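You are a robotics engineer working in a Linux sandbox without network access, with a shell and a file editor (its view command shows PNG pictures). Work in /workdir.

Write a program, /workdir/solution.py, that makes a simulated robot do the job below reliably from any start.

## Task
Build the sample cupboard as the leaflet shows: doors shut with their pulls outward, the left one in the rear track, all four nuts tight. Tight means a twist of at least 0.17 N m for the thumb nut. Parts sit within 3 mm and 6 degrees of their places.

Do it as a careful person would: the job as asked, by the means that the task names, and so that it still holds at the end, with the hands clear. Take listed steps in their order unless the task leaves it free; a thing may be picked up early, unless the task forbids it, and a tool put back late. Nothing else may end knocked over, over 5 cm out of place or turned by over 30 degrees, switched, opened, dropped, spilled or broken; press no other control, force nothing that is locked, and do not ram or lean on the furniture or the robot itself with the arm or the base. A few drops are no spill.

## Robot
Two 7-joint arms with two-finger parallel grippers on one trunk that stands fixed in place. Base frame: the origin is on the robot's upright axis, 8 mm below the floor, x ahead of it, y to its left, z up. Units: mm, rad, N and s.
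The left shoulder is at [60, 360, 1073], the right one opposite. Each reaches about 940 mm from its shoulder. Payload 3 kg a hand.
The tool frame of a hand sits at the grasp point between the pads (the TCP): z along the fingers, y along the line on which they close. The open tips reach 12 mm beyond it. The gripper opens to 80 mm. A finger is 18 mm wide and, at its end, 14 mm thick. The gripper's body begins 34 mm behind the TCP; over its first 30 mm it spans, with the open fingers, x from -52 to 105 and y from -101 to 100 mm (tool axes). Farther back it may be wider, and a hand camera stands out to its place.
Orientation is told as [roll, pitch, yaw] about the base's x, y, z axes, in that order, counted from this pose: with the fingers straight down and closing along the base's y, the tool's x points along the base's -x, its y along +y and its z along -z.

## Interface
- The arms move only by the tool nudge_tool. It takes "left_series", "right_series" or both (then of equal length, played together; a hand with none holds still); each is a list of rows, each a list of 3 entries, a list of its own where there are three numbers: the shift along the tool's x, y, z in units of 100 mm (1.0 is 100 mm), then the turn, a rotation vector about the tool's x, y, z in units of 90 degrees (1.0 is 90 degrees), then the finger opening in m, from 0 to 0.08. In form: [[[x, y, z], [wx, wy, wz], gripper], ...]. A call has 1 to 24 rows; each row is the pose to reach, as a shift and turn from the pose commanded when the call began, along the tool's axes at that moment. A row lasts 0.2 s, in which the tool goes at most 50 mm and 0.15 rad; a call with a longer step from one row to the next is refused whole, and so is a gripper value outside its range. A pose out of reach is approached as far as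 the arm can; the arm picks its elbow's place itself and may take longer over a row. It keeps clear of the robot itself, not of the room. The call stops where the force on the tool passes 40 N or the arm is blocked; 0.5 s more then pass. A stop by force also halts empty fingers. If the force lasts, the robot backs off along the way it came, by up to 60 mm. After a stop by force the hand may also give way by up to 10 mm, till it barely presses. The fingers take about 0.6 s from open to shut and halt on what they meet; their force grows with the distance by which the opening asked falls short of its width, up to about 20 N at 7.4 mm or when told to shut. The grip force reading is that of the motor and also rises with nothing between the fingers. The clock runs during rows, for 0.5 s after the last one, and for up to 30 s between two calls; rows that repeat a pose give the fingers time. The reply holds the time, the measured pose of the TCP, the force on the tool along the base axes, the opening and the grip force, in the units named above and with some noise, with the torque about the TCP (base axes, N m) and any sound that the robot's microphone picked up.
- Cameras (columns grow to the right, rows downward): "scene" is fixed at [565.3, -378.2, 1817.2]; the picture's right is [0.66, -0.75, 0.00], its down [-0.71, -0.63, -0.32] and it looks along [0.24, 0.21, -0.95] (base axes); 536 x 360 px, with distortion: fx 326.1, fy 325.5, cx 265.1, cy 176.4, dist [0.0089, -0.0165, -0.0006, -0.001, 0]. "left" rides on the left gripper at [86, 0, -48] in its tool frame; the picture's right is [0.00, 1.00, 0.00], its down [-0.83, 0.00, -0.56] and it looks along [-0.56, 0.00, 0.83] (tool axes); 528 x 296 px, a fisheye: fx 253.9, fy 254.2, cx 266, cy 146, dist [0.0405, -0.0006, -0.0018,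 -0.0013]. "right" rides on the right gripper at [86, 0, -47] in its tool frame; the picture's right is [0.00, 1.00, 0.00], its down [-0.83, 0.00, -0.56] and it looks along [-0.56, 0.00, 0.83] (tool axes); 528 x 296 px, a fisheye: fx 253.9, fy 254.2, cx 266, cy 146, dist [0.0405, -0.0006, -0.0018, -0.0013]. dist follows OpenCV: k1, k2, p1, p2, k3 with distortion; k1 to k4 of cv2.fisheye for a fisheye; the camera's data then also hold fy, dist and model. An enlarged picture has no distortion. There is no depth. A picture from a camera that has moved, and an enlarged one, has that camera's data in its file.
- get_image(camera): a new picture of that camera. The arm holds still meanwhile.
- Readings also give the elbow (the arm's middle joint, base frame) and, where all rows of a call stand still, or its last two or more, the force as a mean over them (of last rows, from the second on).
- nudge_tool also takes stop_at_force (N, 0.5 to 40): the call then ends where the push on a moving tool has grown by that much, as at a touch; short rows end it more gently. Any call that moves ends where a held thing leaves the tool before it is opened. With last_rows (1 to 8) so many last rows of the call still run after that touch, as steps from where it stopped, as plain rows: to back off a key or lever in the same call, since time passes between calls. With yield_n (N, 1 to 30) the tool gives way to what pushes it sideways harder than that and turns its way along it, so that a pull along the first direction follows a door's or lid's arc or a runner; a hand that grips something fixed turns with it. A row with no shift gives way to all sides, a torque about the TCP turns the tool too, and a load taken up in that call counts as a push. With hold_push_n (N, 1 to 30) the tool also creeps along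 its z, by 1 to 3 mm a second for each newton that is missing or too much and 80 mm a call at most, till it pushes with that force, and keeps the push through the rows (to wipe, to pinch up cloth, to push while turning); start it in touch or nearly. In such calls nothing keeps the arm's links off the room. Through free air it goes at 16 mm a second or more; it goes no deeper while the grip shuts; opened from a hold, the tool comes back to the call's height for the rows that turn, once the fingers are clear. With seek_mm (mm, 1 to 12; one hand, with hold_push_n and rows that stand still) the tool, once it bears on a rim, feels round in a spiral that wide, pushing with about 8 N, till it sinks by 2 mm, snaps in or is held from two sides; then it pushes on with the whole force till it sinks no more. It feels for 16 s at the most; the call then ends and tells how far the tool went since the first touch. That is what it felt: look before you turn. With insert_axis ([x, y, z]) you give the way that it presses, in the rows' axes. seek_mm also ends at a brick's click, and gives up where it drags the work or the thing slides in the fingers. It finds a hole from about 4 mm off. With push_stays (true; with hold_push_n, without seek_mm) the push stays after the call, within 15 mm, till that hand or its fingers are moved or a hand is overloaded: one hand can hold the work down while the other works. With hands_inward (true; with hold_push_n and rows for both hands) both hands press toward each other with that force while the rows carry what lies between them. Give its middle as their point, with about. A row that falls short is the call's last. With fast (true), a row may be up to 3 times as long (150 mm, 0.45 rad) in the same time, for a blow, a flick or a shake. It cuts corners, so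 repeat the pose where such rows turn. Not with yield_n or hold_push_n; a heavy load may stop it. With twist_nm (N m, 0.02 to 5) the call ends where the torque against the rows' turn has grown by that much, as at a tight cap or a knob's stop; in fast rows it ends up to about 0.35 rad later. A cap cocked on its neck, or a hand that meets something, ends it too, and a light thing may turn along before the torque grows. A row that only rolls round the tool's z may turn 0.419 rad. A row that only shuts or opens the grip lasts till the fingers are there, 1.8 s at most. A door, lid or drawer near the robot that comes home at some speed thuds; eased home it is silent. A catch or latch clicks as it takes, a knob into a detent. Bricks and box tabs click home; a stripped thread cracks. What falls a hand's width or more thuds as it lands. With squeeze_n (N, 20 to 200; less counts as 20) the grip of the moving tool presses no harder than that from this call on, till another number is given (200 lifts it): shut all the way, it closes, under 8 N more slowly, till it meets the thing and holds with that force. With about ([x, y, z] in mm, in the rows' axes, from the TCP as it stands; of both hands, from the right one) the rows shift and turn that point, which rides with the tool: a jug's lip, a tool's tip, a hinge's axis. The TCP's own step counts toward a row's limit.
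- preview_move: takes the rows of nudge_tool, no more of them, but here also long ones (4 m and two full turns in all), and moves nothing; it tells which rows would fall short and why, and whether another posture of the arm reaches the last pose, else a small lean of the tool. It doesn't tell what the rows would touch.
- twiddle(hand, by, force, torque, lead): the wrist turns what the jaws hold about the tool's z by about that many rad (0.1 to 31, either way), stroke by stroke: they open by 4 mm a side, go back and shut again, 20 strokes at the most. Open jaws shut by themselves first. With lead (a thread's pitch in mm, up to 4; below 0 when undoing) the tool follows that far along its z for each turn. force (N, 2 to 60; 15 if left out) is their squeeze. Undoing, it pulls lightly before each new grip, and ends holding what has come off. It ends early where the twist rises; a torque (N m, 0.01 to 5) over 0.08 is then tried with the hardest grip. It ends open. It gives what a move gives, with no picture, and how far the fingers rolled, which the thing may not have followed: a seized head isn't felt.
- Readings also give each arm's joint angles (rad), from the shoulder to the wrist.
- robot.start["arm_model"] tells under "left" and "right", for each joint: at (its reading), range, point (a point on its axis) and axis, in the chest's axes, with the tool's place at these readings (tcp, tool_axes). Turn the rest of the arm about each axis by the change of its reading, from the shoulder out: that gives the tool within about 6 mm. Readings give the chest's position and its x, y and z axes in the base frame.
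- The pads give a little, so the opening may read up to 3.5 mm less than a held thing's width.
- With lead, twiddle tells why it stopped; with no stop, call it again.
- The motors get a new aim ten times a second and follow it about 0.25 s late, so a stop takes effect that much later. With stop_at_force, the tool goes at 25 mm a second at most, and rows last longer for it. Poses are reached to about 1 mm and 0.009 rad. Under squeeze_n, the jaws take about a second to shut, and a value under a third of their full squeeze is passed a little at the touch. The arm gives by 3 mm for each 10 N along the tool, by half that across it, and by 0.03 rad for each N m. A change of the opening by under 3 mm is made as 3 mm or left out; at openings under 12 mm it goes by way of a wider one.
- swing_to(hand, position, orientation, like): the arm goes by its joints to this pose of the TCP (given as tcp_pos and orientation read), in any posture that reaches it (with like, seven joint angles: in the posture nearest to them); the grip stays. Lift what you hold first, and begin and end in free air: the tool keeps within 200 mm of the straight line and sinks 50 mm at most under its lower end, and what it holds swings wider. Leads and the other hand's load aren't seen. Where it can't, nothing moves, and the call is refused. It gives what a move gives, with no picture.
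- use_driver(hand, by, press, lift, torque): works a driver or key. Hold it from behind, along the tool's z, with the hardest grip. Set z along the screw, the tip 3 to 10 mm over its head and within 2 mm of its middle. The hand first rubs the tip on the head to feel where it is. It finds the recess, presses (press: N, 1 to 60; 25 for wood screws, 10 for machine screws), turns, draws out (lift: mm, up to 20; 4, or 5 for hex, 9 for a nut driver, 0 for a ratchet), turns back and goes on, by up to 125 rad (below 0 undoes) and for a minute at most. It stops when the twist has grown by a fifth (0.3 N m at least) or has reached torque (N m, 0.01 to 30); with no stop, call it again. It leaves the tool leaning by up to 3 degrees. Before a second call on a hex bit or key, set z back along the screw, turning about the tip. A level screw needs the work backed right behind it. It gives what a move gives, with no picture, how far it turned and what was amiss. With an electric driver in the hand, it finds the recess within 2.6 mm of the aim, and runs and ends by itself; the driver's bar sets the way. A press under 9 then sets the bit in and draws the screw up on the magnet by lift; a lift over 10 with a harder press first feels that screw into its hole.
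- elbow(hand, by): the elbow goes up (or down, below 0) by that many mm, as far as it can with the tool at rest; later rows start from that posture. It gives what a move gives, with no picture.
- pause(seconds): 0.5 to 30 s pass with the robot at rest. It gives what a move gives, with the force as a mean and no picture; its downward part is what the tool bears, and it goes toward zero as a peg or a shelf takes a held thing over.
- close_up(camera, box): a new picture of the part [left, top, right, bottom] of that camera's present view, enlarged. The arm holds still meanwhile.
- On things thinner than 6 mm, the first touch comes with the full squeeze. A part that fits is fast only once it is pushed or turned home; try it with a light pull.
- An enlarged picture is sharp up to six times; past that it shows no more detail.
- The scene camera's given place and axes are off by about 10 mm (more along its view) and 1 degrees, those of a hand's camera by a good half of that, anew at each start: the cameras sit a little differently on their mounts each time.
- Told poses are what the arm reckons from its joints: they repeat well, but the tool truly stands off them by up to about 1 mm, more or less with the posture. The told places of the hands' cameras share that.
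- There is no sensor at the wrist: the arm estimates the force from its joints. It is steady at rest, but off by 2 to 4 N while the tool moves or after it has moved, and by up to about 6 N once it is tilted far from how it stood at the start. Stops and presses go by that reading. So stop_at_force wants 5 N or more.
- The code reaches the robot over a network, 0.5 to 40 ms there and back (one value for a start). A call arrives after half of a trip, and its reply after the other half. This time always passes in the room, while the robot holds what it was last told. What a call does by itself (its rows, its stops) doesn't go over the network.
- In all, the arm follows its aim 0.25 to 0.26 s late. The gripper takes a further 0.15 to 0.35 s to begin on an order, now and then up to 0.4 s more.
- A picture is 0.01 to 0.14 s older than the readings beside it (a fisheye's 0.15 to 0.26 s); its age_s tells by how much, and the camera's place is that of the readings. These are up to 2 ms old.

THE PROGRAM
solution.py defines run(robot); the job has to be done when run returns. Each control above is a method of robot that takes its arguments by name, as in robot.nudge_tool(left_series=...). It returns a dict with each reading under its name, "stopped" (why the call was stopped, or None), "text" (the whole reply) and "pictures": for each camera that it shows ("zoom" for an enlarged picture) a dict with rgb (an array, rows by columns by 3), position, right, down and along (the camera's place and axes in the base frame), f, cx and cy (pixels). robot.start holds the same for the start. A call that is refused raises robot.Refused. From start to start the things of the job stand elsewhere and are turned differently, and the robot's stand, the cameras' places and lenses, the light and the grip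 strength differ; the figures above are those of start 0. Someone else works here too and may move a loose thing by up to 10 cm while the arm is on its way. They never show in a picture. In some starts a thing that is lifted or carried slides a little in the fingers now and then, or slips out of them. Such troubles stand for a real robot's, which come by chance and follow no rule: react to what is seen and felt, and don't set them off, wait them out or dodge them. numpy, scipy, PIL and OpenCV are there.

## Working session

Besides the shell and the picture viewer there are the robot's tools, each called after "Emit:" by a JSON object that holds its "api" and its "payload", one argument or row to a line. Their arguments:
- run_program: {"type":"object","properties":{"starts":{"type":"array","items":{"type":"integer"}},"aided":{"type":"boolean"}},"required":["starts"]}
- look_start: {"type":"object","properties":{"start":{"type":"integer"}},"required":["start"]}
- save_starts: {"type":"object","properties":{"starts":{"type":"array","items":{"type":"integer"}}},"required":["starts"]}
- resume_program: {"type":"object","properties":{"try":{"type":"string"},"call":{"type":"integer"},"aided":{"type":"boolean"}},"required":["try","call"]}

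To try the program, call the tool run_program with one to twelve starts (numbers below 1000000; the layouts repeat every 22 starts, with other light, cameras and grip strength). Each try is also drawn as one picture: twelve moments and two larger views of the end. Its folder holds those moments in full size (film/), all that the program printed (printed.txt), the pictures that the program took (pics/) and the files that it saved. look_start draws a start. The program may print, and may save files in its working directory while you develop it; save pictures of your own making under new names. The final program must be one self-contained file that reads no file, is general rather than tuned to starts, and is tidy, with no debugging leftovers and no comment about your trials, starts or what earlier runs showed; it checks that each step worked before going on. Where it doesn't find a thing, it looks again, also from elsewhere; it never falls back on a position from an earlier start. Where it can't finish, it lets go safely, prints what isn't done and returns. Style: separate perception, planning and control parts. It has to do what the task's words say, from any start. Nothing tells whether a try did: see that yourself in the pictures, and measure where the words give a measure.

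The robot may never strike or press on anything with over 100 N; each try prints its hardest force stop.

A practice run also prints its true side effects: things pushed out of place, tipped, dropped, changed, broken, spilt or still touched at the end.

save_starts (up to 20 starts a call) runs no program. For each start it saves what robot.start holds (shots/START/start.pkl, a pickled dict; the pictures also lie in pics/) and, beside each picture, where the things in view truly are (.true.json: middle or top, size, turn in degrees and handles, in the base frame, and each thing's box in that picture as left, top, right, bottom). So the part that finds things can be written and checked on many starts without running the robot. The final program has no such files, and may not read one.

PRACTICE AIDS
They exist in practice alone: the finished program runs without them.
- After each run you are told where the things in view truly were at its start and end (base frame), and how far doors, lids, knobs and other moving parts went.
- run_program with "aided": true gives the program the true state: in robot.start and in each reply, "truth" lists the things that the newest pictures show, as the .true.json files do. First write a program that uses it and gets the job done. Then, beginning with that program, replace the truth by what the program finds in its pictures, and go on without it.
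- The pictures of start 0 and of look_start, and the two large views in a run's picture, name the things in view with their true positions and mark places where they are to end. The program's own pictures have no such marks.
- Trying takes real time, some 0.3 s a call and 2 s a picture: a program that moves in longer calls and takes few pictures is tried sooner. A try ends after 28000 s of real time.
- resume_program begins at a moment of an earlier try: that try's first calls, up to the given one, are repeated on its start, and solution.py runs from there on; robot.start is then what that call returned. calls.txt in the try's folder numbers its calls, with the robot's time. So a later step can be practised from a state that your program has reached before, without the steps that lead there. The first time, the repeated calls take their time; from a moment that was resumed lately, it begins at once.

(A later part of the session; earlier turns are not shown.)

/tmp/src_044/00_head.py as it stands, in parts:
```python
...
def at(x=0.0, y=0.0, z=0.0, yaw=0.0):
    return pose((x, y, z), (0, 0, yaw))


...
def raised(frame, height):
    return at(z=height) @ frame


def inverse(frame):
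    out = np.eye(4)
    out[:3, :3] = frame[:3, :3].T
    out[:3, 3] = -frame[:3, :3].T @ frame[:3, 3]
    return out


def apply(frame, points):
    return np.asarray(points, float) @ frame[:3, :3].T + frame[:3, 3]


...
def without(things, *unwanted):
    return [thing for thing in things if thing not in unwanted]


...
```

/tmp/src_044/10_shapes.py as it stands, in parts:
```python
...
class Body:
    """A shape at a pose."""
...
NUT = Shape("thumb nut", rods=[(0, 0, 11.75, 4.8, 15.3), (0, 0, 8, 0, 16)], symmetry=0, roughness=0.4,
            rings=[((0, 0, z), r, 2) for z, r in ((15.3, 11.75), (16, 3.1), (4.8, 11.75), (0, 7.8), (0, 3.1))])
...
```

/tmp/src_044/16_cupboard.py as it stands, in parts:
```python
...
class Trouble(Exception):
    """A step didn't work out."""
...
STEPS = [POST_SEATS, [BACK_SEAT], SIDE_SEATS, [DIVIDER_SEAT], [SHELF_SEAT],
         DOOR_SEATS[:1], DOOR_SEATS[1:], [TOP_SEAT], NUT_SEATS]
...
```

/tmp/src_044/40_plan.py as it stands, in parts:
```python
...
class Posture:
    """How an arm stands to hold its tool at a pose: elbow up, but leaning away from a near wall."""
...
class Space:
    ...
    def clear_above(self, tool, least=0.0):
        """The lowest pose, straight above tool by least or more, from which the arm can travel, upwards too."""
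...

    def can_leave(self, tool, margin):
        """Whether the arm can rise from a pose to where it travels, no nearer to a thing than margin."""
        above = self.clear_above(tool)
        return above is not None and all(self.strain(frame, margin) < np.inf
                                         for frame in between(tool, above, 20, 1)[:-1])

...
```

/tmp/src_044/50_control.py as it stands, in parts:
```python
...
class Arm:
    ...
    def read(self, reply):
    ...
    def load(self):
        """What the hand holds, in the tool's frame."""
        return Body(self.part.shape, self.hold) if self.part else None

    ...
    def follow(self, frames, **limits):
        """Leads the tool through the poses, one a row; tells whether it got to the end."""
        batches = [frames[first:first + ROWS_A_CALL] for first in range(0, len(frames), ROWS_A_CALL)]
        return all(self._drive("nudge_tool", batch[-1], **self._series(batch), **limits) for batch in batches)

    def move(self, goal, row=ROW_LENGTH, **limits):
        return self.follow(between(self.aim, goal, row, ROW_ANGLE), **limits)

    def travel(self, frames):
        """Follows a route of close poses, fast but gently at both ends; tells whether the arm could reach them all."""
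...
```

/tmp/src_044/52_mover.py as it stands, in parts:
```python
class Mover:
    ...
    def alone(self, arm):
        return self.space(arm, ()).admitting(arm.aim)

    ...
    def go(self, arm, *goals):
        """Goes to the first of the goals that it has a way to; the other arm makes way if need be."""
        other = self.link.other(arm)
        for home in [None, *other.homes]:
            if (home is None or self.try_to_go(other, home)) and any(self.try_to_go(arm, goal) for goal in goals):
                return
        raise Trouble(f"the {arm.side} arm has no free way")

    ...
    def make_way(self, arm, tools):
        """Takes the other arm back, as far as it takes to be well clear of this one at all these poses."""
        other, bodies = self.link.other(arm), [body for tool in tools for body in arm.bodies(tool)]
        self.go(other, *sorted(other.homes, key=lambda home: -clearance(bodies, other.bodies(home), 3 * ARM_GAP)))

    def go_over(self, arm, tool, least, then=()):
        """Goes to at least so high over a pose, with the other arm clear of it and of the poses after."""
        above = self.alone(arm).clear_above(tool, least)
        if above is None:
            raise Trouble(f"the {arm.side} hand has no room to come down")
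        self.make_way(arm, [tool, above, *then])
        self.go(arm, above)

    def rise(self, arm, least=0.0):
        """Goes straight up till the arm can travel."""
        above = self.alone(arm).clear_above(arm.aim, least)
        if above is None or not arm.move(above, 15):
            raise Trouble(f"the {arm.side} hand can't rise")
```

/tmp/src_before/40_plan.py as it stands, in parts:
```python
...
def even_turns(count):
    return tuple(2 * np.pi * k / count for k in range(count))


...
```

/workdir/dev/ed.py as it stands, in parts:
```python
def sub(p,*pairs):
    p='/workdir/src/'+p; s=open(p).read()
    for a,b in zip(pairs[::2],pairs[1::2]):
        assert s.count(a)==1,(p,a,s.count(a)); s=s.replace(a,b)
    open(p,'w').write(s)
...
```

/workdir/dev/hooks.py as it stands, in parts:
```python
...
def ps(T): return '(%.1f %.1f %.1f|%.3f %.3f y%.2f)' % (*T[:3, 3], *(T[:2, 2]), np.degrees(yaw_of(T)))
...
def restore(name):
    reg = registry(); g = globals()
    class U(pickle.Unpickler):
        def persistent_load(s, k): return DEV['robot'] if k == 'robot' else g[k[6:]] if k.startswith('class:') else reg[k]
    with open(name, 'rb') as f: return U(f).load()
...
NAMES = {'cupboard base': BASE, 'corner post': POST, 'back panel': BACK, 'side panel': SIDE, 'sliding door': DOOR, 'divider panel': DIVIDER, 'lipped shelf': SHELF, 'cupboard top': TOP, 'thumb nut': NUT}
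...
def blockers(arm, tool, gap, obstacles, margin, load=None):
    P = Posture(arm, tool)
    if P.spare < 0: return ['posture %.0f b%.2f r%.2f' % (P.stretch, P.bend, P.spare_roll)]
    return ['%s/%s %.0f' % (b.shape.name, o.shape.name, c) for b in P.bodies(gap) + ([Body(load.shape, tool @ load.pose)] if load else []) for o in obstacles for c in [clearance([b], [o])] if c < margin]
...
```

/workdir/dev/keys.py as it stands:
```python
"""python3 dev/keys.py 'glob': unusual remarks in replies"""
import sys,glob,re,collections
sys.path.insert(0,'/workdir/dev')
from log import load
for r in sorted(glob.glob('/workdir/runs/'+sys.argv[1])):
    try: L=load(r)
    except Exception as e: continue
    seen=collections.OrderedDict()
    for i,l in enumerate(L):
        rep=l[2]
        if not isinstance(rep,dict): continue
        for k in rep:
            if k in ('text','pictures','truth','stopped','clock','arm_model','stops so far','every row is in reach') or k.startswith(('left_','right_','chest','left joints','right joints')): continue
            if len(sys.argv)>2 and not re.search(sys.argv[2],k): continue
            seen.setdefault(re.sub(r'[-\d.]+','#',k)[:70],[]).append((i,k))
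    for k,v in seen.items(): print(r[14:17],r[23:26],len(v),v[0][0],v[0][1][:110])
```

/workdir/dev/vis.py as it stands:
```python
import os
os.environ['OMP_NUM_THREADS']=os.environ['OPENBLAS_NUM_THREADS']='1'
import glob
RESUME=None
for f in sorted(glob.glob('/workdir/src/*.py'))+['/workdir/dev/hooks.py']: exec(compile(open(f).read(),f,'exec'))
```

Emit:
{"api": "run_program", "payload": {
  "starts": [233,234,235,236,237,238,239,240,241,242,243,244]
}}

```text
start 233: the program ran to its end; ended at 1962 s after 1313 calls; force stops 0; side effects: none; picture: runs/044_start233/film.png
truly, at the start (base frame, mm): cupboard base middle [620.0, -87.0, 820.0], turned -88.0 degrees; corner post middle [534.0, -288.0, 812.0], turned -86.0 degrees; corner post middle [594.0, -284.0, 812.0], turned -86.0 degrees; corner post middle [654.0, -279.0, 812.0], turned -86.0 degrees; corner post middle [714.0, -275.0, 812.0], turned -86.0 degrees; back panel middle [706.0, 223.0, 809.0], turned -95.0 degrees; side panel middle [570.0, 155.0, 809.0], turned -95.0 degrees; sliding door middle [588.0, 296.0, 807.0], turned -95.0 degrees; side panel middle [632.0, 149.0, 809.0], turned -95.0 degrees; sliding door middle [649.0, 290.0, 807.0], turned -95.0 degrees; divider panel middle [518.0, 209.0, 778.0], turned -95.0 degrees; lipped shelf middle [747.0, -70.0, 747.0], turned -88.0 degrees; cupboard top middle [646.0, -480.0, 768.0], turned 165.0 degrees; thumb nut middle [464.0, -8.0, 743.0], turned 180.0 degrees; thumb nut middle [472.0, -56.0, 743.0], turned -6.0 degrees; thumb nut middle [462.0, -109.0, 743.0], turned 26.0 degrees
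truly, at the end (base frame, mm): cupboard base middle [507.0, -93.0, 820.0], turned -83.0 degrees; corner post middle [437.0, 36.0, 816.0], turned 7.0 degrees; corner post middle [578.0, -221.0, 816.0], turned -84.0 degrees; corner post middle [546.0, 48.0, 816.0], turned 7.0 degrees; corner post middle [468.0, -233.0, 816.0], turned 6.0 degrees; back panel middle [562.0, -87.0, 816.0], turned -83.0 degrees; side panel middle [492.0, 36.0, 816.0], turned 7.0 degrees; sliding door middle [453.0, -157.0, 816.0], turned 97.0 degrees; side panel middle [522.0, -221.0, 816.0], turned -173.0 degrees; sliding door middle [451.0, -41.0, 816.0], turned -83.0 degrees; divider panel middle [506.0, -93.0, 785.0], turned -173.0 degrees; lipped shelf middle [508.0, -90.0, 832.0], turned -84.0 degrees; cupboard top middle [508.0, -93.0, 900.0], turned -83.0 degrees; thumb nut middle [437.0, 35.0, 899.0], turned 29.0 degrees; thumb nut middle [577.0, -220.0, 899.0], turned 62.0 degrees; thumb nut middle [468.0, -233.0, 899.0], turned -88.0 degrees
The cupboard is built.

start 234: the program ran to its end; ended at 2061 s after 1379 calls; force stops 0; side effects: none; picture: runs/044_start234/film.png
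truly, at the start (base frame, mm): cupboard base middle [525.0, 20.0, 817.0], turned -82.0 degrees; corner post middle [464.0, -191.0, 809.0], turned -89.0 degrees; corner post middle [524.0, -189.0, 809.0], turned -89.0 degrees; corner post middle [584.0, -188.0, 809.0], turned -89.0 degrees; corner post middle [644.0, -186.0, 809.0], turned -89.0 degrees; back panel middle [577.0, 361.0, 806.0], turned -89.0 degrees; side panel middle [448.0, 279.0, 806.0], turned -89.0 degrees; sliding door middle [452.0, 421.0, 804.0], turned -89.0 degrees; side panel middle [510.0, 280.0, 806.0], turned -89.0 degrees; sliding door middle [514.0, 422.0, 804.0], turned -89.0 degrees; divider panel middle [392.0, 329.0, 775.0], turned -89.0 degrees; lipped shelf middle [669.0, 22.0, 744.0], turned -79.0 degrees; cupboard top middle [716.0, -347.0, 765.0], turned -151.0 degrees; thumb nut middle [372.0, 53.0, 740.0], turned 132.0 degrees; thumb nut middle [386.0, -23.0, 740.0], turned 88.0 degrees; thumb nut middle [386.0, -77.0, 740.0], turned -102.0 degrees
truly, at the end (base frame, mm): cupboard base middle [430.0, 27.0, 817.0], turned -82.0 degrees; corner post middle [395.0, -115.0, 813.0], turned -82.0 degrees; corner post middle [504.0, -99.0, 813.0], turned -81.0 degrees; corner post middle [356.0, 152.0, 813.0], turned 8.0 degrees; corner post middle [464.0, 168.0, 813.0], turned 8.0 degrees; back panel middle [484.0, 35.0, 813.0], turned -82.0 degrees; side panel middle [410.0, 154.0, 813.0], turned 8.0 degrees; sliding door middle [378.0, -38.0, 813.0], turned 98.0 degrees; side panel middle [448.0, -101.0, 813.0], turned -172.0 degrees; sliding door middle [372.0, 77.0, 813.0], turned -82.0 degrees; divider panel middle [429.0, 26.0, 782.0], turned -172.0 degrees; lipped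 shelf middle [430.0, 27.0, 829.0], turned -81.0 degrees; cupboard top middle [430.0, 27.0, 897.0], turned -82.0 degrees; thumb nut middle [395.0, -115.0, 896.0], turned 77.0 degrees; thumb nut middle [464.0, 168.0, 896.0], turned 126.0 degrees; thumb nut middle [504.0, -99.0, 896.0], turned -68.0 degrees
The cupboard is built.

start 235: the program ran to its end; ended at 2045 s after 1378 calls; force stops 0; side effects: none; picture: runs/044_start235/film.png
truly, at the start (base frame, mm): cupboard base middle [635.0, -122.0, 819.0], turned -96.0 degrees; corner post middle [468.0, -351.0, 811.0], turned -102.0 degrees; corner post middle [527.0, -364.0, 811.0], turned -102.0 degrees; corner post middle [586.0, -376.0, 811.0], turned -102.0 degrees; corner post middle [645.0, -388.0, 811.0], turned -102.0 degrees; back panel middle [747.0, 180.0, 808.0], turned -118.0 degrees; side panel middle [595.0, 171.0, 808.0], turned -118.0 degrees; sliding door middle [667.0, 293.0, 806.0], turned -118.0 degrees; side panel middle [650.0, 142.0, 808.0], turned -118.0 degrees; sliding door middle [722.0, 264.0, 806.0], turned -118.0 degrees; divider panel middle [569.0, 241.0, 777.0], turned -118.0 degrees; lipped shelf middle [762.0, -146.0, 746.0], turned -96.0 degrees; cupboard top middle [596.0, -509.0, 767.0], turned 174.0 degrees; thumb nut middle [531.0, -13.0, 742.0], turned -62.0 degrees; thumb nut middle [470.0, -117.0, 742.0], turned 158.0 degrees; thumb nut middle [441.0, -184.0, 742.0], turned -65.0 degrees
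truly, at the end (base frame, mm): cupboard base middle [516.0, -66.0, 819.0], turned -96.0 degrees; corner post middle [556.0, -206.0, 815.0], turned -6.0 degrees; corner post middle [476.0, 74.0, 815.0], turned -6.0 degrees; corner post middle [446.0, -194.0, 815.0], turned -6.0 degrees; back panel middle [571.0, -72.0, 815.0], turned -96.0 degrees; side panel middle [502.0, -194.0, 815.0], turned 174.0 degrees; sliding door middle [449.0, -114.0, 815.0], turned 84.0 degrees; side panel middle [530.0, 62.0, 815.0], turned -6.0 degrees; sliding door middle [473.0, -4.0, 815.0], turned -96.0 degrees; divider panel middle [516.0, -66.0, 784.0], turned 174.0 degrees; lipped shelf middle [518.0, -68.0, 831.0], turned -96.0 degrees; cupboard top middle [516.0, -66.0, 899.0], turned -96.0 degrees; thumb nut middle [585.0, 62.0, 898.0], turned 14.0 degrees; thumb nut middle [556.0, -206.0, 898.0], turned -9.0 degrees; thumb nut middle [476.0, 74.0, 898.0], turned -88.0 degrees; thumb nut middle [446.0, -194.0, 898.0], turned -118.0 degrees
The cupboard is built.

start 236: the program ran to its end; ended at 2054 s after 1391 calls; force stops 0; side effects: none; picture: runs/044_start236/film.png
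truly, at the start (base frame, mm): cupboard base middle [665.0, -191.0, 818.0], turned -100.0 degrees; corner post middle [560.0, -439.0, 810.0], turned -95.0 degrees; corner post middle [619.0, -445.0, 810.0], turned -95.0 degrees; corner post middle [679.0, -450.0, 810.0], turned -95.0 degrees; corner post middle [739.0, -455.0, 810.0], turned -95.0 degrees; back panel middle [873.0, 81.0, 807.0], turned -112.0 degrees; side panel middle [723.0, 55.0, 807.0], turned -112.0 degrees; sliding door middle [781.0, 185.0, 805.0], turned -112.0 degrees; side panel middle [781.0, 32.0, 807.0], turned -112.0 degrees; sliding door middle [839.0, 162.0, 805.0], turned -112.0 degrees; divider panel middle [689.0, 122.0, 776.0], turned -112.0 degrees; lipped shelf middle [798.0, -277.0, 745.0], turned 81.0 degrees; cupboard top middle [594.0, -617.0, 766.0], turned -175.0 degrees; thumb nut middle [580.0, 0.0, 741.0], turned -65.0 degrees; thumb nut middle [552.0, -132.0, 741.0], turned -149.0 degrees; thumb nut middle [527.0, -206.0, 741.0], turned -115.0 degrees
truly, at the end (base frame, mm): cupboard base middle [573.0, -156.0, 818.0], turned -105.0 degrees; corner post middle [661.0, -38.0, 814.0], turned -14.0 degrees; corner post middle [486.0, -272.0, 814.0], turned -14.0 degrees; corner post middle [554.0, -11.0, 814.0], turned -15.0 degrees; corner post middle [593.0, -300.0, 814.0], turned -15.0 degrees; back panel middle [627.0, -170.0, 814.0], turned -105.0 degrees; side panel middle [542.0, -281.0, 814.0], turned 165.0 degrees; sliding door middle [540.0, -88.0, 814.0], turned -105.0 degrees; side panel middle [606.0, -30.0, 814.0], turned -14.0 degrees; sliding door middle [500.0, -195.0, 814.0], turned 76.0 degrees; divider panel middle [572.0, -156.0, 783.0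], turned 165.0 degrees; lipped shelf middle [576.0, -154.0, 830.0], turned 76.0 degrees; cupboard top middle [573.0, -156.0, 898.0], turned -105.0 degrees; thumb nut middle [660.0, -39.0, 897.0], turned -138.0 degrees; thumb nut middle [486.0, -272.0, 897.0], turned 137.0 degrees; thumb nut middle [593.0, -300.0, 897.0], turned -13.0 degrees
The cupboard is built.

start 237: the program ran to its end; ended at 1980 s after 1352 calls; force stops 0; side effects: none; picture: runs/044_start237/film.png
truly, at the start (base frame, mm): cupboard base middle [552.0, 71.0, 821.0], turned -76.0 degrees; corner post middle [462.0, -159.0, 813.0], turned -75.0 degrees; corner post middle [520.0, -143.0, 813.0], turned -75.0 degrees; corner post middle [578.0, -127.0, 813.0], turned -75.0 degrees; corner post middle [636.0, -111.0, 813.0], turned -75.0 degrees; back panel middle [567.0, 432.0, 810.0], turned -86.0 degrees; side panel middle [443.0, 344.0, 810.0], turned -86.0 degrees; sliding door middle [440.0, 486.0, 808.0], turned -86.0 degrees; side panel middle [504.0, 348.0, 810.0], turned -86.0 degrees; sliding door middle [502.0, 490.0, 808.0], turned -86.0 degrees; divider panel middle [384.0, 391.0, 779.0], turned -86.0 degrees; lipped shelf middle [726.0, 96.0, 748.0], turned -73.0 degrees; cupboard top middle [654.0, -243.0, 769.0], turned -159.0 degrees; thumb nut middle [426.0, 60.0, 744.0], turned -142.0 degrees; thumb nut middle [387.0, 128.0, 744.0], turned 11.0 degrees; thumb nut middle [430.0, 0.0, 744.0], turned 95.0 degrees
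truly, at the end (base frame, mm): cupboard base middle [484.0, 56.0, 821.0], turned -76.0 degrees; corner post middle [570.0, -62.0, 817.0], turned -76.0 degrees; corner post middle [505.0, 200.0, 817.0], turned 13.0 degrees; corner post middle [463.0, -88.0, 817.0], turned -77.0 degrees; corner post middle [399.0, 174.0, 817.0], turned 14.0 degrees; back panel middle [538.0, 68.0, 817.0], turned -76.0 degrees; side panel middle [453.0, 181.0, 817.0], turned 14.0 degrees; sliding door middle [439.0, -14.0, 817.0], turned 104.0 degrees; side panel middle [515.0, -70.0, 817.0], turned -166.0 degrees; sliding door middle [423.0, 100.0, 817.0], turned -76.0 degrees; divider panel middle [483.0, 56.0, 786.0], turned -166.0 degrees; lipped shelf middle [485.0, 55.0, 833.0], turned -76.0 degrees; cupboard top middle [484.0, 56.0, 901.0], turned -76.0 degrees; thumb nut middle [570.0, -62.0, 900.0], turned -100.0 degrees; thumb nut middle [399.0, 174.0, 900.0], turned -81.0 degrees; thumb nut middle [506.0, 200.0, 900.0], turned 125.0 degrees
The cupboard is built.

start 238: the program ran to its end; ended at 2050 s after 1370 calls; force stops 0; side effects: none; picture: runs/044_start238/film.png
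truly, at the start (base frame, mm): cupboard base middle [738.0, 64.0, 823.0], turned -86.0 degrees; corner post middle [692.0, -136.0, 816.0], turned -85.0 degrees; corner post middle [751.0, -131.0, 816.0], turned -85.0 degrees; corner post middle [811.0, -126.0, 816.0], turned -85.0 degrees; corner post middle [871.0, -120.0, 816.0], turned -85.0 degrees; back panel middle [831.0, 437.0, 813.0], turned -78.0 degrees; side panel middle [721.0, 332.0, 813.0], turned -78.0 degrees; sliding door middle [697.0, 472.0, 811.0], turned -78.0 degrees; side panel middle [782.0, 345.0, 813.0], turned -78.0 degrees; sliding door middle [758.0, 485.0, 811.0], turned -78.0 degrees; divider panel middle [656.0, 369.0, 782.0], turned -78.0 degrees; lipped shelf middle [877.0, 65.0, 751.0], turned -84.0 degrees; cupboard top middle [738.0, -307.0, 772.0], turned 179.0 degrees; thumb nut middle [594.0, 66.0, 747.0], turned 92.0 degrees; thumb nut middle [576.0, -37.0, 747.0], turned -79.0 degrees; thumb nut middle [631.0, -68.0, 747.0], turned -75.0 degrees
truly, at the end (base frame, mm): cupboard base middle [609.0, 58.0, 823.0], turned -87.0 degrees; corner post middle [670.0, -74.0, 820.0], turned -87.0 degrees; corner post middle [548.0, 190.0, 820.0], turned 2.0 degrees; corner post middle [658.0, 195.0, 820.0], turned -87.0 degrees; corner post middle [560.0, -80.0, 820.0], turned -177.0 degrees; back panel middle [664.0, 60.0, 820.0], turned -87.0 degrees; side panel middle [615.0, -71.0, 820.0], turned -177.0 degrees; sliding door middle [558.0, 112.0, 820.0], turned -87.0 degrees; side panel middle [604.0, 186.0, 820.0], turned 2.0 degrees; sliding door middle [551.0, -2.0, 820.0], turned 93.0 degrees; divider panel middle [609.0, 57.0, 789.0], turned -178.0 degrees; lipped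 shelf middle [608.0, 56.0, 836.0], turned -87.0 degrees; cupboard top middle [610.0, 58.0, 904.0], turned -88.0 degrees; thumb nut middle [560.0, -80.0, 903.0], turned 30.0 degrees; thumb nut middle [548.0, 190.0, 903.0], turned -108.0 degrees; thumb nut middle [658.0, 195.0, 903.0], turned -88.0 degrees
The cupboard is built.

start 239: the program ran to its end; ended at 2080 s after 1376 calls; force stops 0; side effects: none; picture: runs/044_start239/film.png
truly, at the start (base frame, mm): cupboard base middle [622.0, 18.0, 830.0], turned -92.0 degrees; corner post middle [514.0, -237.0, 822.0], turned -89.0 degrees; corner post middle [574.0, -236.0, 822.0], turned -89.0 degrees; corner post middle [634.0, -235.0, 822.0], turned -89.0 degrees; corner post middle [694.0, -234.0, 822.0], turned -89.0 degrees; back panel middle [667.0, 331.0, 819.0], turned -98.0 degrees; side panel middle [527.0, 270.0, 819.0], turned -98.0 degrees; sliding door middle [553.0, 410.0, 817.0], turned -98.0 degrees; side panel middle [588.0, 262.0, 819.0], turned -98.0 degrees; sliding door middle [614.0, 401.0, 817.0], turned -98.0 degrees; divider panel middle [478.0, 328.0, 788.0], turned -98.0 degrees; lipped shelf middle [768.0, 25.0, 757.0], turned -87.0 degrees; cupboard top middle [726.0, -401.0, 778.0], turned 179.0 degrees; thumb nut middle [475.0, 127.0, 753.0], turned 38.0 degrees; thumb nut middle [478.0, 15.0, 753.0], turned -128.0 degrees; thumb nut middle [475.0, -56.0, 753.0], turned 145.0 degrees
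truly, at the end (base frame, mm): cupboard base middle [522.0, 13.0, 830.0], turned -93.0 degrees; corner post middle [461.0, -119.0, 826.0], turned -4.0 degrees; corner post middle [571.0, -124.0, 826.0], turned -94.0 degrees; corner post middle [584.0, 146.0, 826.0], turned -1.0 degrees; corner post middle [474.0, 151.0, 826.0], turned -4.0 degrees; back panel middle [578.0, 11.0, 826.0], turned -93.0 degrees; side panel middle [529.0, 142.0, 826.0], turned -3.0 degrees; sliding door middle [459.0, -40.0, 826.0], turned 87.0 degrees; side panel middle [517.0, -115.0, 826.0], turned 177.0 degrees; sliding door middle [476.0, 72.0, 826.0], turned -93.0 degrees; divider panel middle [522.0, 13.0, 795.0], turned 177.0 degrees; lipped shelf middle [524.0, 14.0, 842.0], turned -93.0 degrees; cupboard top middle [522.0, 14.0, 910.0], turned -93.0 degrees; thumb nut middle [474.0, 151.0, 909.0], turned -158.0 degrees; thumb nut middle [583.0, 146.0, 909.0], turned 113.0 degrees; thumb nut middle [461.0, -119.0, 909.0], turned 124.0 degrees
The cupboard is built.

start 240: the program ran to its end; ended at 2051 s after 1364 calls; force stops 0; side effects: none; picture: runs/044_start240/film.png
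truly, at the start (base frame, mm): cupboard base middle [691.0, 77.0, 822.0], turned -88.0 degrees; corner post middle [632.0, -149.0, 814.0], turned -89.0 degrees; corner post middle [692.0, -149.0, 814.0], turned -89.0 degrees; corner post middle [752.0, -148.0, 814.0], turned -89.0 degrees; corner post middle [812.0, -147.0, 814.0], turned -89.0 degrees; back panel middle [789.0, 378.0, 811.0], turned -96.0 degrees; side panel middle [652.0, 312.0, 811.0], turned -96.0 degrees; sliding door middle [673.0, 453.0, 809.0], turned -96.0 degrees; side panel middle [713.0, 306.0, 811.0], turned -96.0 degrees; sliding door middle [734.0, 446.0, 809.0], turned -96.0 degrees; divider panel middle [601.0, 368.0, 780.0], turned -96.0 degrees; lipped shelf middle [827.0, 80.0, 749.0], turned -91.0 degrees; cupboard top middle [716.0, -319.0, 770.0], turned 154.0 degrees; thumb nut middle [572.0, 185.0, 745.0], turned -89.0 degrees; thumb nut middle [579.0, 79.0, 745.0], turned -76.0 degrees; thumb nut middle [571.0, -43.0, 745.0], turned -1.0 degrees
truly, at the end (base frame, mm): cupboard base middle [575.0, 57.0, 822.0], turned -89.0 degrees; corner post middle [518.0, 191.0, 818.0], turned -90.0 degrees; corner post middle [628.0, 192.0, 818.0], turned 1.0 degrees; corner post middle [632.0, -78.0, 818.0], turned 1.0 degrees; corner post middle [521.0, -79.0, 818.0], turned -180.0 degrees; back panel middle [630.0, 58.0, 818.0], turned -89.0 degrees; side panel middle [576.0, -72.0, 818.0], turned -179.0 degrees; sliding door middle [525.0, 114.0, 818.0], turned -89.0 degrees; side panel middle [572.0, 185.0, 818.0], turned 1.0 degrees; sliding door middle [514.0, -1.0, 818.0], turned 91.0 degrees; divider panel middle [574.0, 56.0, 787.0], turned -179.0 degrees; lipped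 shelf middle [576.0, 57.0, 834.0], turned -89.0 degrees; cupboard top middle [575.0, 57.0, 902.0], turned -90.0 degrees; thumb nut middle [518.0, 191.0, 901.0], turned -9.0 degrees; thumb nut middle [631.0, -78.0, 901.0], turned -16.0 degrees; thumb nut middle [628.0, 192.0, 901.0], turned 77.0 degrees
The cupboard is built.

start 241: the program ran to its end; ended at 2005 s after 1360 calls; force stops 0; side effects: none; picture: runs/044_start241/film.png
truly, at the start (base frame, mm): cupboard base middle [637.0, 64.0, 830.0], turned -86.0 degrees; corner post middle [541.0, -141.0, 823.0], turned -94.0 degrees; corner post middle [601.0, -146.0, 823.0], turned -94.0 degrees; corner post middle [661.0, -150.0, 823.0], turned -94.0 degrees; corner post middle [721.0, -155.0, 823.0], turned -94.0 degrees; back panel middle [762.0, 442.0, 819.0], turned -85.0 degrees; side panel middle [640.0, 350.0, 819.0], turned -85.0 degrees; sliding door middle [633.0, 492.0, 818.0], turned -85.0 degrees; side panel middle [702.0, 356.0, 819.0], turned -85.0 degrees; sliding door middle [695.0, 498.0, 818.0], turned -85.0 degrees; divider panel middle [580.0, 395.0, 789.0], turned -85.0 degrees; lipped shelf middle [775.0, 167.0, 758.0], turned -88.0 degrees; cupboard top middle [728.0, -321.0, 779.0], turned -169.0 degrees; thumb nut middle [459.0, 218.0, 754.0], turned -168.0 degrees; thumb nut middle [504.0, 159.0, 754.0], turned -43.0 degrees; thumb nut middle [526.0, 4.0, 754.0], turned 24.0 degrees
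truly, at the end (base frame, mm): cupboard base middle [517.0, 76.0, 830.0], turned -87.0 degrees; corner post middle [564.0, 214.0, 827.0], turned 2.0 degrees; corner post middle [470.0, -62.0, 827.0], turned -87.0 degrees; corner post middle [454.0, 208.0, 827.0], turned 3.0 degrees; corner post middle [579.0, -56.0, 827.0], turned -87.0 degrees; back panel middle [572.0, 80.0, 826.0], turned -87.0 degrees; side panel middle [524.0, -53.0, 826.0], turned -177.0 degrees; sliding door middle [465.0, 132.0, 827.0], turned -87.0 degrees; side panel middle [509.0, 205.0, 826.0], turned 3.0 degrees; sliding door middle [459.0, 16.0, 827.0], turned 93.0 degrees; divider panel middle [516.0, 76.0, 796.0], turned -177.0 degrees; lipped shelf middle [517.0, 75.0, 842.0], turned -87.0 degrees; cupboard top middle [517.0, 76.0, 911.0], turned -87.0 degrees; thumb nut middle [455.0, 208.0, 910.0], turned -142.0 degrees; thumb nut middle [579.0, -56.0, 910.0], turned 130.0 degrees; thumb nut middle [470.0, -62.0, 910.0], turned 54.0 degrees
The cupboard is built.

start 242: the program ran to its end; ended at 1652 s after 1123 calls; force stops 0; side effects: cab nut0 is still touched; picture: runs/044_start242/film.png
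truly, at the start (base frame, mm): cupboard base middle [741.0, -80.0, 832.0], turned 90.0 degrees; corner post middle [648.0, -310.0, 825.0], turned -84.0 degrees; corner post middle [708.0, -303.0, 825.0], turned -84.0 degrees; corner post middle [767.0, -297.0, 825.0], turned -84.0 degrees; corner post middle [827.0, -290.0, 825.0], turned -84.0 degrees; back panel middle [886.0, 240.0, 821.0], turned -94.0 degrees; side panel middle [751.0, 169.0, 821.0], turned -94.0 degrees; sliding door middle [766.0, 310.0, 820.0], turned -94.0 degrees; side panel middle [813.0, 165.0, 821.0], turned -94.0 degrees; sliding door middle [828.0, 306.0, 820.0], turned -94.0 degrees; divider panel middle [698.0, 223.0, 791.0], turned -94.0 degrees; lipped shelf middle [905.0, -84.0, 760.0], turned -96.0 degrees; cupboard top middle [792.0, -472.0, 781.0], turned 179.0 degrees; thumb nut middle [612.0, 65.0, 756.0], turned 121.0 degrees; thumb nut middle [632.0, -10.0, 756.0], turned -81.0 degrees; thumb nut middle [606.0, -98.0, 756.0], turned -122.0 degrees
truly, at the end (base frame, mm): cupboard base middle [629.0, -59.0, 832.0], turned 86.0 degrees; corner post middle [585.0, 80.0, 829.0], turned -5.0 degrees; corner post middle [674.0, -199.0, 829.0], turned -94.0 degrees; corner post middle [694.0, 71.0, 829.0], turned 86.0 degrees; corner post middle [564.0, -190.0, 829.0], turned -4.0 degrees; back panel middle [574.0, -55.0, 828.0], turned -94.0 degrees; side panel middle [619.0, -189.0, 828.0], turned 176.0 degrees; sliding door middle [694.0, -6.0, 829.0], turned -94.0 degrees; side panel middle [639.0, 69.0, 828.0], turned -4.0 degrees; sliding door middle [674.0, -120.0, 829.0], turned 86.0 degrees; divider panel middle [630.0, -59.0, 798.0], turned -4.0 degrees; lipped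 shelf middle [627.0, -62.0, 844.0], turned -94.0 degrees; cupboard top middle [629.0, -59.0, 913.0], turned 86.0 degrees; thumb nut middle [313.0, 280.0, 1176.0], turned 30.0 degrees; thumb nut middle [652.0, 408.0, 756.0], turned -48.0 degrees; thumb nut middle [674.0, -198.0, 912.0], turned -146.0 degrees
Stopped, as the left hand can't rise. Not done: rear right nut, front right nut.

start 243: the program ran to its end; ended at 2002 s after 1321 calls; force stops 0; side effects: none; picture: runs/044_start243/film.png
truly, at the start (base frame, mm): cupboard base middle [700.0, -54.0, 823.0], turned -91.0 degrees; corner post middle [563.0, -280.0, 815.0], turned -98.0 degrees; corner post middle [623.0, -288.0, 815.0], turned -98.0 degrees; corner post middle [682.0, -296.0, 815.0], turned -98.0 degrees; corner post middle [741.0, -305.0, 815.0], turned -98.0 degrees; back panel middle [815.0, 253.0, 812.0], turned -94.0 degrees; side panel middle [679.0, 183.0, 812.0], turned -94.0 degrees; sliding door middle [696.0, 324.0, 810.0], turned -94.0 degrees; side panel middle [741.0, 179.0, 812.0], turned -94.0 degrees; sliding door middle [758.0, 320.0, 810.0], turned -94.0 degrees; divider panel middle [627.0, 238.0, 781.0], turned -94.0 degrees; lipped shelf middle [843.0, -48.0, 750.0], turned -95.0 degrees; cupboard top middle [675.0, -460.0, 771.0], turned 157.0 degrees; thumb nut middle [569.0, 112.0, 746.0], turned 36.0 degrees; thumb nut middle [575.0, -45.0, 746.0], turned -94.0 degrees; thumb nut middle [541.0, -112.0, 746.0], turned 177.0 degrees
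truly, at the end (base frame, mm): cupboard base middle [591.0, -44.0, 823.0], turned -95.0 degrees; corner post middle [524.0, -173.0, 819.0], turned -5.0 degrees; corner post middle [634.0, -182.0, 819.0], turned -95.0 degrees; corner post middle [547.0, 96.0, 819.0], turned -5.0 degrees; corner post middle [657.0, 86.0, 819.0], turned -5.0 degrees; back panel middle [645.0, -47.0, 819.0], turned -95.0 degrees; side panel middle [579.0, -172.0, 819.0], turned 175.0 degrees; sliding door middle [547.0, 18.0, 819.0], turned -95.0 degrees; side panel middle [602.0, 85.0, 819.0], turned -5.0 degrees; sliding door middle [525.0, -94.0, 819.0], turned 85.0 degrees; divider panel middle [590.0, -43.0, 788.0], turned 175.0 degrees; lipped shelf middle [592.0, -45.0, 835.0], turned -95.0 degrees; cupboard top middle [591.0, -43.0, 903.0], turned -95.0 degrees; thumb nut middle [657.0, 86.0, 902.0], turned 150.0 degrees; thumb nut middle [548.0, 96.0, 902.0], turned -68.0 degrees; thumb nut middle [634.0, -183.0, 902.0], turned -66.0 degrees
The cupboard is built.

start 244: the program ran to its end; ended at 1921 s after 1270 calls; force stops 0; side effects: none; picture: runs/044_start244/film.png
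truly, at the start (base frame, mm): cupboard base middle [714.0, 8.0, 832.0], turned -94.0 degrees; corner post middle [666.0, -248.0, 824.0], turned -80.0 degrees; corner post middle [725.0, -237.0, 824.0], turned -80.0 degrees; corner post middle [784.0, -227.0, 824.0], turned -80.0 degrees; corner post middle [843.0, -216.0, 824.0], turned -80.0 degrees; back panel middle [878.0, 344.0, 821.0], turned -79.0 degrees; side panel middle [766.0, 241.0, 821.0], turned -79.0 degrees; sliding door middle [745.0, 381.0, 819.0], turned -79.0 degrees; side panel middle [827.0, 253.0, 821.0], turned -79.0 degrees; sliding door middle [806.0, 393.0, 819.0], turned -79.0 degrees; divider panel middle [702.0, 279.0, 790.0], turned -79.0 degrees; lipped shelf middle [858.0, 9.0, 759.0], turned -94.0 degrees; cupboard top middle [699.0, -389.0, 780.0], turned -177.0 degrees; thumb nut middle [600.0, 205.0, 755.0], turned 133.0 degrees; thumb nut middle [590.0, 114.0, 755.0], turned 12.0 degrees; thumb nut middle [568.0, -104.0, 755.0], turned -163.0 degrees
truly, at the end (base frame, mm): cupboard base middle [621.0, -14.0, 832.0], turned -95.0 degrees; corner post middle [664.0, -153.0, 828.0], turned -95.0 degrees; corner post middle [688.0, 115.0, 828.0], turned 86.0 degrees; corner post middle [578.0, 126.0, 828.0], turned -5.0 degrees; corner post middle [554.0, -144.0, 828.0], turned -5.0 degrees; back panel middle [676.0, -20.0, 828.0], turned -95.0 degrees; side panel middle [609.0, -143.0, 828.0], turned 175.0 degrees; sliding door middle [577.0, 47.0, 828.0], turned -95.0 degrees; side panel middle [632.0, 114.0, 828.0], turned -6.0 degrees; sliding door middle [555.0, -67.0, 828.0], turned 85.0 degrees; divider panel middle [621.0, -14.0, 797.0], turned 175.0 degrees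; lipped shelf middle [621.0, -14.0, 844.0], turned -96.0 degrees; cupboard top middle [622.0, -14.0, 912.0], turned -95.0 degrees; thumb nut middle [664.0, -153.0, 911.0], turned 50.0 degrees; thumb nut middle [688.0, 116.0, 911.0], turned -10.0 degrees; thumb nut middle [554.0, -144.0, 911.0], turned 170.0 degrees
The cupboard is built.
```

```bash
cd /workdir; cut -c1-100 /tmp/all.txt | grep -E "TROUBLE|SHORT|LIMIT|!!"; wc -l < /tmp/all.txt; for r in $(seq 233 244); do W=170 dev/d 044_start$r "TROUBLE|SHORT|swivel" | head -8 | sed "s/^/$r: /"; done; python3 dev/keys.py '044*' 'lean|ram|touch|struck|heard' | cut -c1-200 | head; grep -nE "^(SHELF|SIDE|DIVIDER|DOOR|BACK) =" -A3 src/10_shapes.py | cut -c1-140
```

```text
6
234: 210 swivel left 5 8
234: 241 swivel left 9 13
235: 90 TROUBLE the thumb nut isn't between the fingers advance>make_room>put_aside>shift>take>grasp
235: 952 swivel left 19 20
236: 767 TROUBLE the top slipped out of the fingers advance>fill>insert>present>go><genexpr>>try_to_go>travel>follow><genexpr>>_drive>check_hold
236: 1012 swivel left 7 12
238: 1203 TROUBLE the thumb nut slipped out of the fingers advance>fill>insert>present>go><genexpr>>try_to_go>travel>follow><genexpr>>_drive>check_hold
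239: 152 TROUBLE the thumb nut isn't where it was advance>make_room>put_aside>shift>take>grasp>measure
241: 82 TROUBLE the thumb nut isn't where it was advance>make_room>put_aside>shift>take>grasp>measure
241: 382 TROUBLE the corner post slipped out of the fingers advance>fill>insert>present>go><genexpr>>try_to_go>travel>follow><genexpr>>_drive>check_hold
242: 53 swivel left 7 12
242: 112 TROUBLE the thumb nut isn't where it was advance>make_room>put_aside>shift>take>grasp>measure
242: 1116 TROUBLE the left hand can't rise advance>fill>insert>take>rise
242: 1116 TROUBLE the left hand can't rise free>rise
242: 1116 TROUBLE the left hand can't rise free>rise
242: 1116 TROUBLE the left hand can't rise free>rise
242: 1116 TROUBLE the left hand can't rise free>rise
242: 1116 TROUBLE the left hand can't rise free>rise
243: 264 TROUBLE lower
044 238 1 1203 heard
188:BACK = fluted_panel("back panel", 252.4, 129.4, 15)
189:SIDE = fluted_panel("side panel", 92.4, 129.4, 5, [block(59.8, (-16, -4), (61.3, 68.3))], symmetry=1)
190:DIVIDER = fluted_panel("divider", 78, 68, 5)
191:DOOR = fluted_panel("door", 128, 126, 8, symmetry=1,
192-                    rings=[((-42, 4.1 * s, 63), r, 1) for s in SIGNS for r in (8.4, 11.5)])
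193-PANELS = (BACK, SIDE, DIVIDER, DOOR)
194:SHELF = Shape("shelf", [block(258, 80, (0, 8))] + [block(199.6, (34.2 * s, 38.9 * s), (8, 24)) for s in SIGNS])
195-TOP = Shape(
196-    "top",
197-    [block(299.7, 139.7, (0, 10)), block(110, 13.2, (32.8, 45.8))]
```

```bash
cd /workdir; cut -c1-120 /tmp/all.txt; W=150 dev/d 044_start242 | grep -A7 -B1 "== rear right nut\|== front right nut" | tail -9; cat > /tmp/a.py <<'E'
exec(open('/workdir/dev/vis.py').read())
f=sorted(glob.glob('runs/044_start242/job_*'))[-1]; job=restore(f)['job']; s=job.scene; L=load('runs/044_start242'); arm=job.arms[0]
D=restore(sorted(glob.glob('runs/044_start242/measure_*'))[-1]); s=D['scene']; nut=D['part']
for i in (1113,1114,1115,1116):
    arm.read(L[i][2]); print(i,ps(arm.tool),Posture(arm,arm.tool).stretch)
load_=Body(NUT,inverse(arm.tool)@raised(nut.pose,30))
for h in range(0,250,20):
    P=Posture(arm,raised(arm.tool,h)); print(h,round(P.spare,2),blockers(arm,raised(arm.tool,h),24,without(s.obstacles,nut),11,load_)[:3])
E
python3 /tmp/a.py
```

```text
110 shel:r3 [616s] back:l2 side:l1 shel:r2 door:l1 door:l0 [198,366,251] shallow sh4 ba8 sh4 do8 | 924 s cpu, 929 s robo
111 nr0 nr0 nr2 [87s] side:l1 divi:l0 shel:r1 door:l0 [152,387,252] nr0 shallow th2 th4 do8 | 190 s cpu, 929 s robot sw 
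112 [107s] pr0 back:l1 side:l1 divi:l1 shel:l2 door:l0 [124,397,252] shallow th2 th2 si8 sh4 do8 | 200 s cpu, 911 s robo
121 nr0 nl0 nl0 [380s] pl1 side:l0 divi:l0 door:l0 [-142,,370,,260] top:r2 shallow th2 th5 th2 si8 do8 | 868 s cpu, 929 
122 nr0 nr0 [119s] back:l1 side:l1 shel:r2 door:l0 [,70,317,228] shallow th2 th2 do8 | 224 s cpu, 925 s robot sw 46 wall
123 nl1 nr0 [107s] side:r1 divi:r1 door:l0 [103,403,252] shallow th2 th2 th2 th2 si8 do8 | 207 s cpu, 935 s robot sw 56 
1105 inspected 0.73 [-0.38 -0.01 0.12 -12.83 5.7 -0.02]
1105 == rear right nut
1105 take thumb nut left 0.01 (0.0 0.0 12.0|0.000 0.000 y90.00) 0
1111 measured thumb nut 0.79 [-1.74 -2.49 0.76 0.03 -0.02 0.]
1115 gripped 23.5 [0.7 3.2 1.3]
1116 lifted 23.5 [2. 2.4 0.5]
1116 TROUBLE the left hand can't rise advance>fill>insert>take>rise
1116 TROUBLE the left hand can't rise free>rise
1116 TROUBLE the left hand can't rise free>rise
1113 (709.7 429.8 761.8|0.002 0.001 y131.13) 574.6255804680007
1114 (709.6 429.9 762.6|0.002 0.001 y131.13) 574.3935356820087
1115 (709.6 429.9 762.6|0.002 0.001 y131.13) 574.3935356820087
1116 (709.6 429.5 792.4|0.002 0.001 y131.13) 569.732090383981
0 0.2 ['camera/wall 8']
20 0.21 ['camera/wall 8']
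40 0.22 ['camera/wall 8']
60 0.23 ['camera/wall 8']
80 0.24 ['camera/wall 8']
100 0.25 ['camera/wall 8']
120 0.26 ['camera/wall 8']
140 0.27 ['camera/wall 8']
160 0.28 ['camera/wall 8']
180 0.28 ['camera/wall 8']
200 0.29 ['camera/wall 8']
220 0.3 ['camera/wall 8']
240 0.31 ['camera/wall 8']
```

```bash
cd /workdir; cat > /tmp/e.py <<'E'
exec(open('/workdir/dev/ed.py').read())
sub('40_plan.py','''    def can_leave(self, tool, margin):
''','''    def way_out(self, tool, least):
        """The stops from tool to where the arm can travel, if any: straight up and, if need be, a little aside."""
        for reach, bearing in [(0, 0), *itertools.product((6, 15), even_turns(8))]:
            above = self.clear_above(at(reach * np.cos(bearing), reach * np.sin(bearing)) @ tool, least)
            if above is not None:
                return [raised(tool, (above - tool)[2, 3]), above] if reach else [above]
        return []

    def can_leave(self, tool, margin):
''')
sub('52_mover.py','''        above = self.alone(arm).clear_above(tool, least)
        if above is None:
            raise Trouble(f"the {arm.side} hand has no room to come down")
        self.make_way(arm, [tool, above, *then])
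        self.go(arm, above)
''','''        stops = self.alone(arm).way_out(tool, least)
        if stops:
            self.make_way(arm, [tool, *stops, *then])
            self.go(arm, stops[-1])
        if not (stops and arm.follow(stops[:-1])):
            raise Trouble(f"the {arm.side} hand has no room to come down")
''','''        """Goes straight up till the arm can travel."""
        above = self.alone(arm).clear_above(arm.aim, least)
        if above is None or not arm.move(above, 15):
''','''        """Goes up till the arm can travel."""
        stops = self.alone(arm).way_out(arm.aim, least)
        if not (stops and all(arm.move(stop, 15) for stop in stops)):
''')
E
python3 /tmp/e.py; cat > dev/offsets.py <<'E'
exec(open('/workdir/dev/vis.py').read())
import collections
R=collections.defaultdict(list)
for r in sorted(sum((glob.glob('runs/'+a) for a in sys.argv[1:]),[])):
    L=load(r); acc=collections.defaultdict(list)
    for _,_,rep in L[-420:]:
        T=isinstance(rep,dict) and rep.get('truth')
        b=[t for t in T or [] if t['name']=='cupboard base']
        if not b: continue
        B=inverse(at(*b[0]['centre'],np.radians(b[0]['yaw'])))
        for t in T:
            if t['name'] in NAMES and t['name'] not in ('cupboard base','thumb nut'):
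                p=apply(B,t['centre']); seat=min((s for st in STEPS for s in st if s.shape is NAMES[t['name']]),key=lambda s:np.hypot(*(apply(s.pose,s.shape.middle)-p)[:2]))
                acc[seat.name].append((p-apply(seat.pose,seat.shape.middle))[:2])
    for k,v in acc.items():
        if np.hypot(*v[-1])<10: R[k].append(v[-1])
for k,v in R.items(): v=np.array(v); print(k,len(v),'mean',v.mean(0),'sd',v.std(0),'max %.1f'%np.hypot(*v.T).max())
print(np.round(R['shelf'],1).tolist())
E
python3 dev/offsets.py '036*' '039*' '032*'
```

```text
rear right post 34 mean [-0.18 -0.14] sd [0.52 0.82] max 1.8
front right post 35 mean [-0.19  0.41] sd [0.44 0.77] max 1.8
front left post 34 mean [0.24 0.04] sd [0.48 0.74] max 1.9
rear left post 34 mean [ 0.31 -0.37] sd [0.57 0.65] max 1.9
back panel 33 mean [-0.03  0.06] sd [0.56 0.54] max 1.4
left side panel 33 mean [-0.01 -0.27] sd [0.47 0.79] max 1.7
left door 33 mean [0.69 0.04] sd [0.84 0.5 ] max 2.5
right side panel 33 mean [ 0.21 -0.11] sd [0.52 0.76] max 1.8
right door 33 mean [-0.75 -0.07] sd [0.94 0.46] max 4.2
divider 33 mean [ 0.11 -0.03] sd [0.31 0.75] max 2.2
shelf 33 mean [0.19 0.62] sd [1.09 0.86] max 2.8
top 33 mean [-0.08  0.21] sd [0.54 0.71] max 1.4
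[[-0.3, 1.0], [1.9, 1.2], [0.1, 1.0], [0.0, 0.0], [-0.5, 2.2], [2.0, -0.1], [1.0, 1.0], [1.0, -1.0], [-0.9, 1.1], [1.9, 1.2], [-2.0, 0.9], [0.8, 2.1], [-0.0, 0.0], [1.0, -0.2], [-1.2, 0.7], [0.0, -0.0], [-1.0, 0.2], [1.2, 1.9], [-1.0, -0.1], [2.0, -0.4], [-0.0, 0.0], [-0.5, 1.9], [1.0, -0.1], [-0.0, 0.0], [0.0, 0.0], [1.0, 0.2], [0.2, 1.0], [-1.0, 0.1], [-1.1, 0.9], [1.1, -0.9], [1.1, 0.9], [-2.2, 1.8], [0.8, 2.1]]
```

```bash
cd /workdir; for r in runs/044_* ; do awk '/== shelf/{f=1} /== left door/{f=0} f' $r/dbg.txt | grep -E "take shelf|held|enter|sunk|inspected" | tail -5 | sed -E 's/^\[[^]]*\] +//; s/ +/ /g; s/\[ /[/g' | awk '{printf "%s | ", substr($0,1,($1=="take")?62:($1=="sunk"||$1=="enter")?16:50)}' | sed 's/take shelf//; s/inspected/INS/'; echo; done | cut -c1-230; sed -i 's/^print(np.round(R\[.shelf.\],1).tolist())/print([(k,i,np.round(x,1)) for k,v in R.items() for i,x in enumerate(v) if np.hypot(*x)>2.3])/' dev/offsets.py; python3 dev/offsets.py '036*' '039*' '032*' | tail -1
```

```text
 right 0.38 (0.0 -36.5 20.5|0.000 0.000 y180.00) 0 | held [0.4 0.11 -0. -0.69 0.13 -1.74] | enter [0 0] -6.5 | sunk 0.3 [-0.8 0 | INS 0.77 [-0.66 -0.26 -0.28 -4.82 0.81 2.47] | 
 right 0.38 (0.0 -36.5 20.5|0.000 0.000 y180.00) 0 | held [0.49 0.49 -0.22 -2.61 -0.5 1.07] | enter [0 0] -6.8 | sunk -0.5 [1.4 - | INS 0.84 [-0.43 0.86 -0.03 8.76 -0.8 4.22] | 
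 right 0.35 (0.0 -36.5 20.5|0.000 0.000 y180.00) 0 | held [1.34 -0.29 -1.1 -3.2 -1.69 -2.55] | enter [0 0] -5.7 | sunk 0.7 [-0.9 - | INS 0.75 [-0.02 -0.02 2.49 -3.82 -10.22 1.45 | 
 right 0.33 (0.0 -36.5 20.5|0.000 0.000 y180.00) 0 | held [0.62 -0.35 0.42 3.46 -1.27 -2.75] | enter [0 0] -5.5 | sunk 0.2 [-0.5 1 | INS 0.85 [-0.19 -0.18 -0.42 -5.86 1.55 -1.07 | 
 left 0.36 (0.0 -36.5 20.5|0.000 0.000 y0.00) 0 | held [1.43 0.06 -0.54 -1.45 0.61 -1.71] | enter [0 0] -5.8 | sunk -0.0 [0.6 0 | INS 0.85 [-0.19 0.43 0.19 8.37 -2.02 8.9 ] | 
 left 2.68 (-0.4 -37.0 24.4|-0.146 -0.199 y0.00) 4 | held [-1.09 0.04 1.8 0.43 10.33 -0.91] | enter [0 0] -6.5 | sunk 0.2 [-0.6 0 | INS 0.77 [-1.08 -0.76 0.35 0.34 4.85 -0.23] | 
 left 0.28 (0.0 -36.5 20.5|0.000 0.000 y0.00) 0 | held [0.64 0.43 -0.47 0.33 3.14 0.64] | enter [0 0] -6.1 | sunk 0.2 [-1. 0. | INS 0.79 [-0.68 -1.56 0.14 -2.31 -2.88 5.27] | 
 left 0.87 (0.0 -36.5 20.5|0.000 0.000 y0.00) 0 | held [1.17 -0.16 0.4 -2.48 7.27 -0.83] | enter [0 0] -6.1 | sunk -0.1 [1.7 1 | INS 0.79 [-1.15 -0.11 0.46 -3.12 2.39 -0.89] | 
held [0.15 0.65 -0.11 1.75 -2.83 1.6 ] | enter [0 0] -6.3 | sunk 0.3 [-2.6 1 | INS 0.83 [-8.47 2.19 4.08 10.4 -2.95 -2.58] | inspected 0.85 [-0.09 0.91 0.59 2.28 -0.04 -0.64] | 
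 right 1.93 (0.0 -36.1 24.5|0.000 0.159 y0.00) 4 | held [0.91 -0.25 -1.32 -0.06 4.04 -0.75] | enter [0 0] -6.4 | sunk 0.8 [0.3 0. | INS 0.84 [0.2 -1.05 0.2 -5.01 0.17 2.14] | 
 right 1.73 (20.0 -36.7 20.5|-0.000 -0.080 y180.00)  | held [0.38 -0.24 -0.51 -1.77 -3.24 -2.35] | enter [0 0] -6.3 | sunk 0.7 [-0.7 2 | INS 0.76 [-0.13 -0.36 0.29 3.5 2.87 5.81] | 
 left 3.24 (-20.0 -37.1 24.4|0.000 -0.238 y0.00) 4 | held [-1.07 0.46 -0.87 0.35 2.2 -1.67] | enter [0 0] -5.7 | sunk 0.0 [2.5 2. | INS 0.8 [-0.56 -1.18 0.33 2.04 0.63 1.49] | 
[('left door', 10, array([ 2.3, -0.8])), ('left door', 13, array([ 2.4, -0.1])), ('right door', 24, array([-4.1,  0.9])), ('right door', 28, array([-2.5, -0.4])), ('shelf', 31, array([-2.2,  1.8]))]
```

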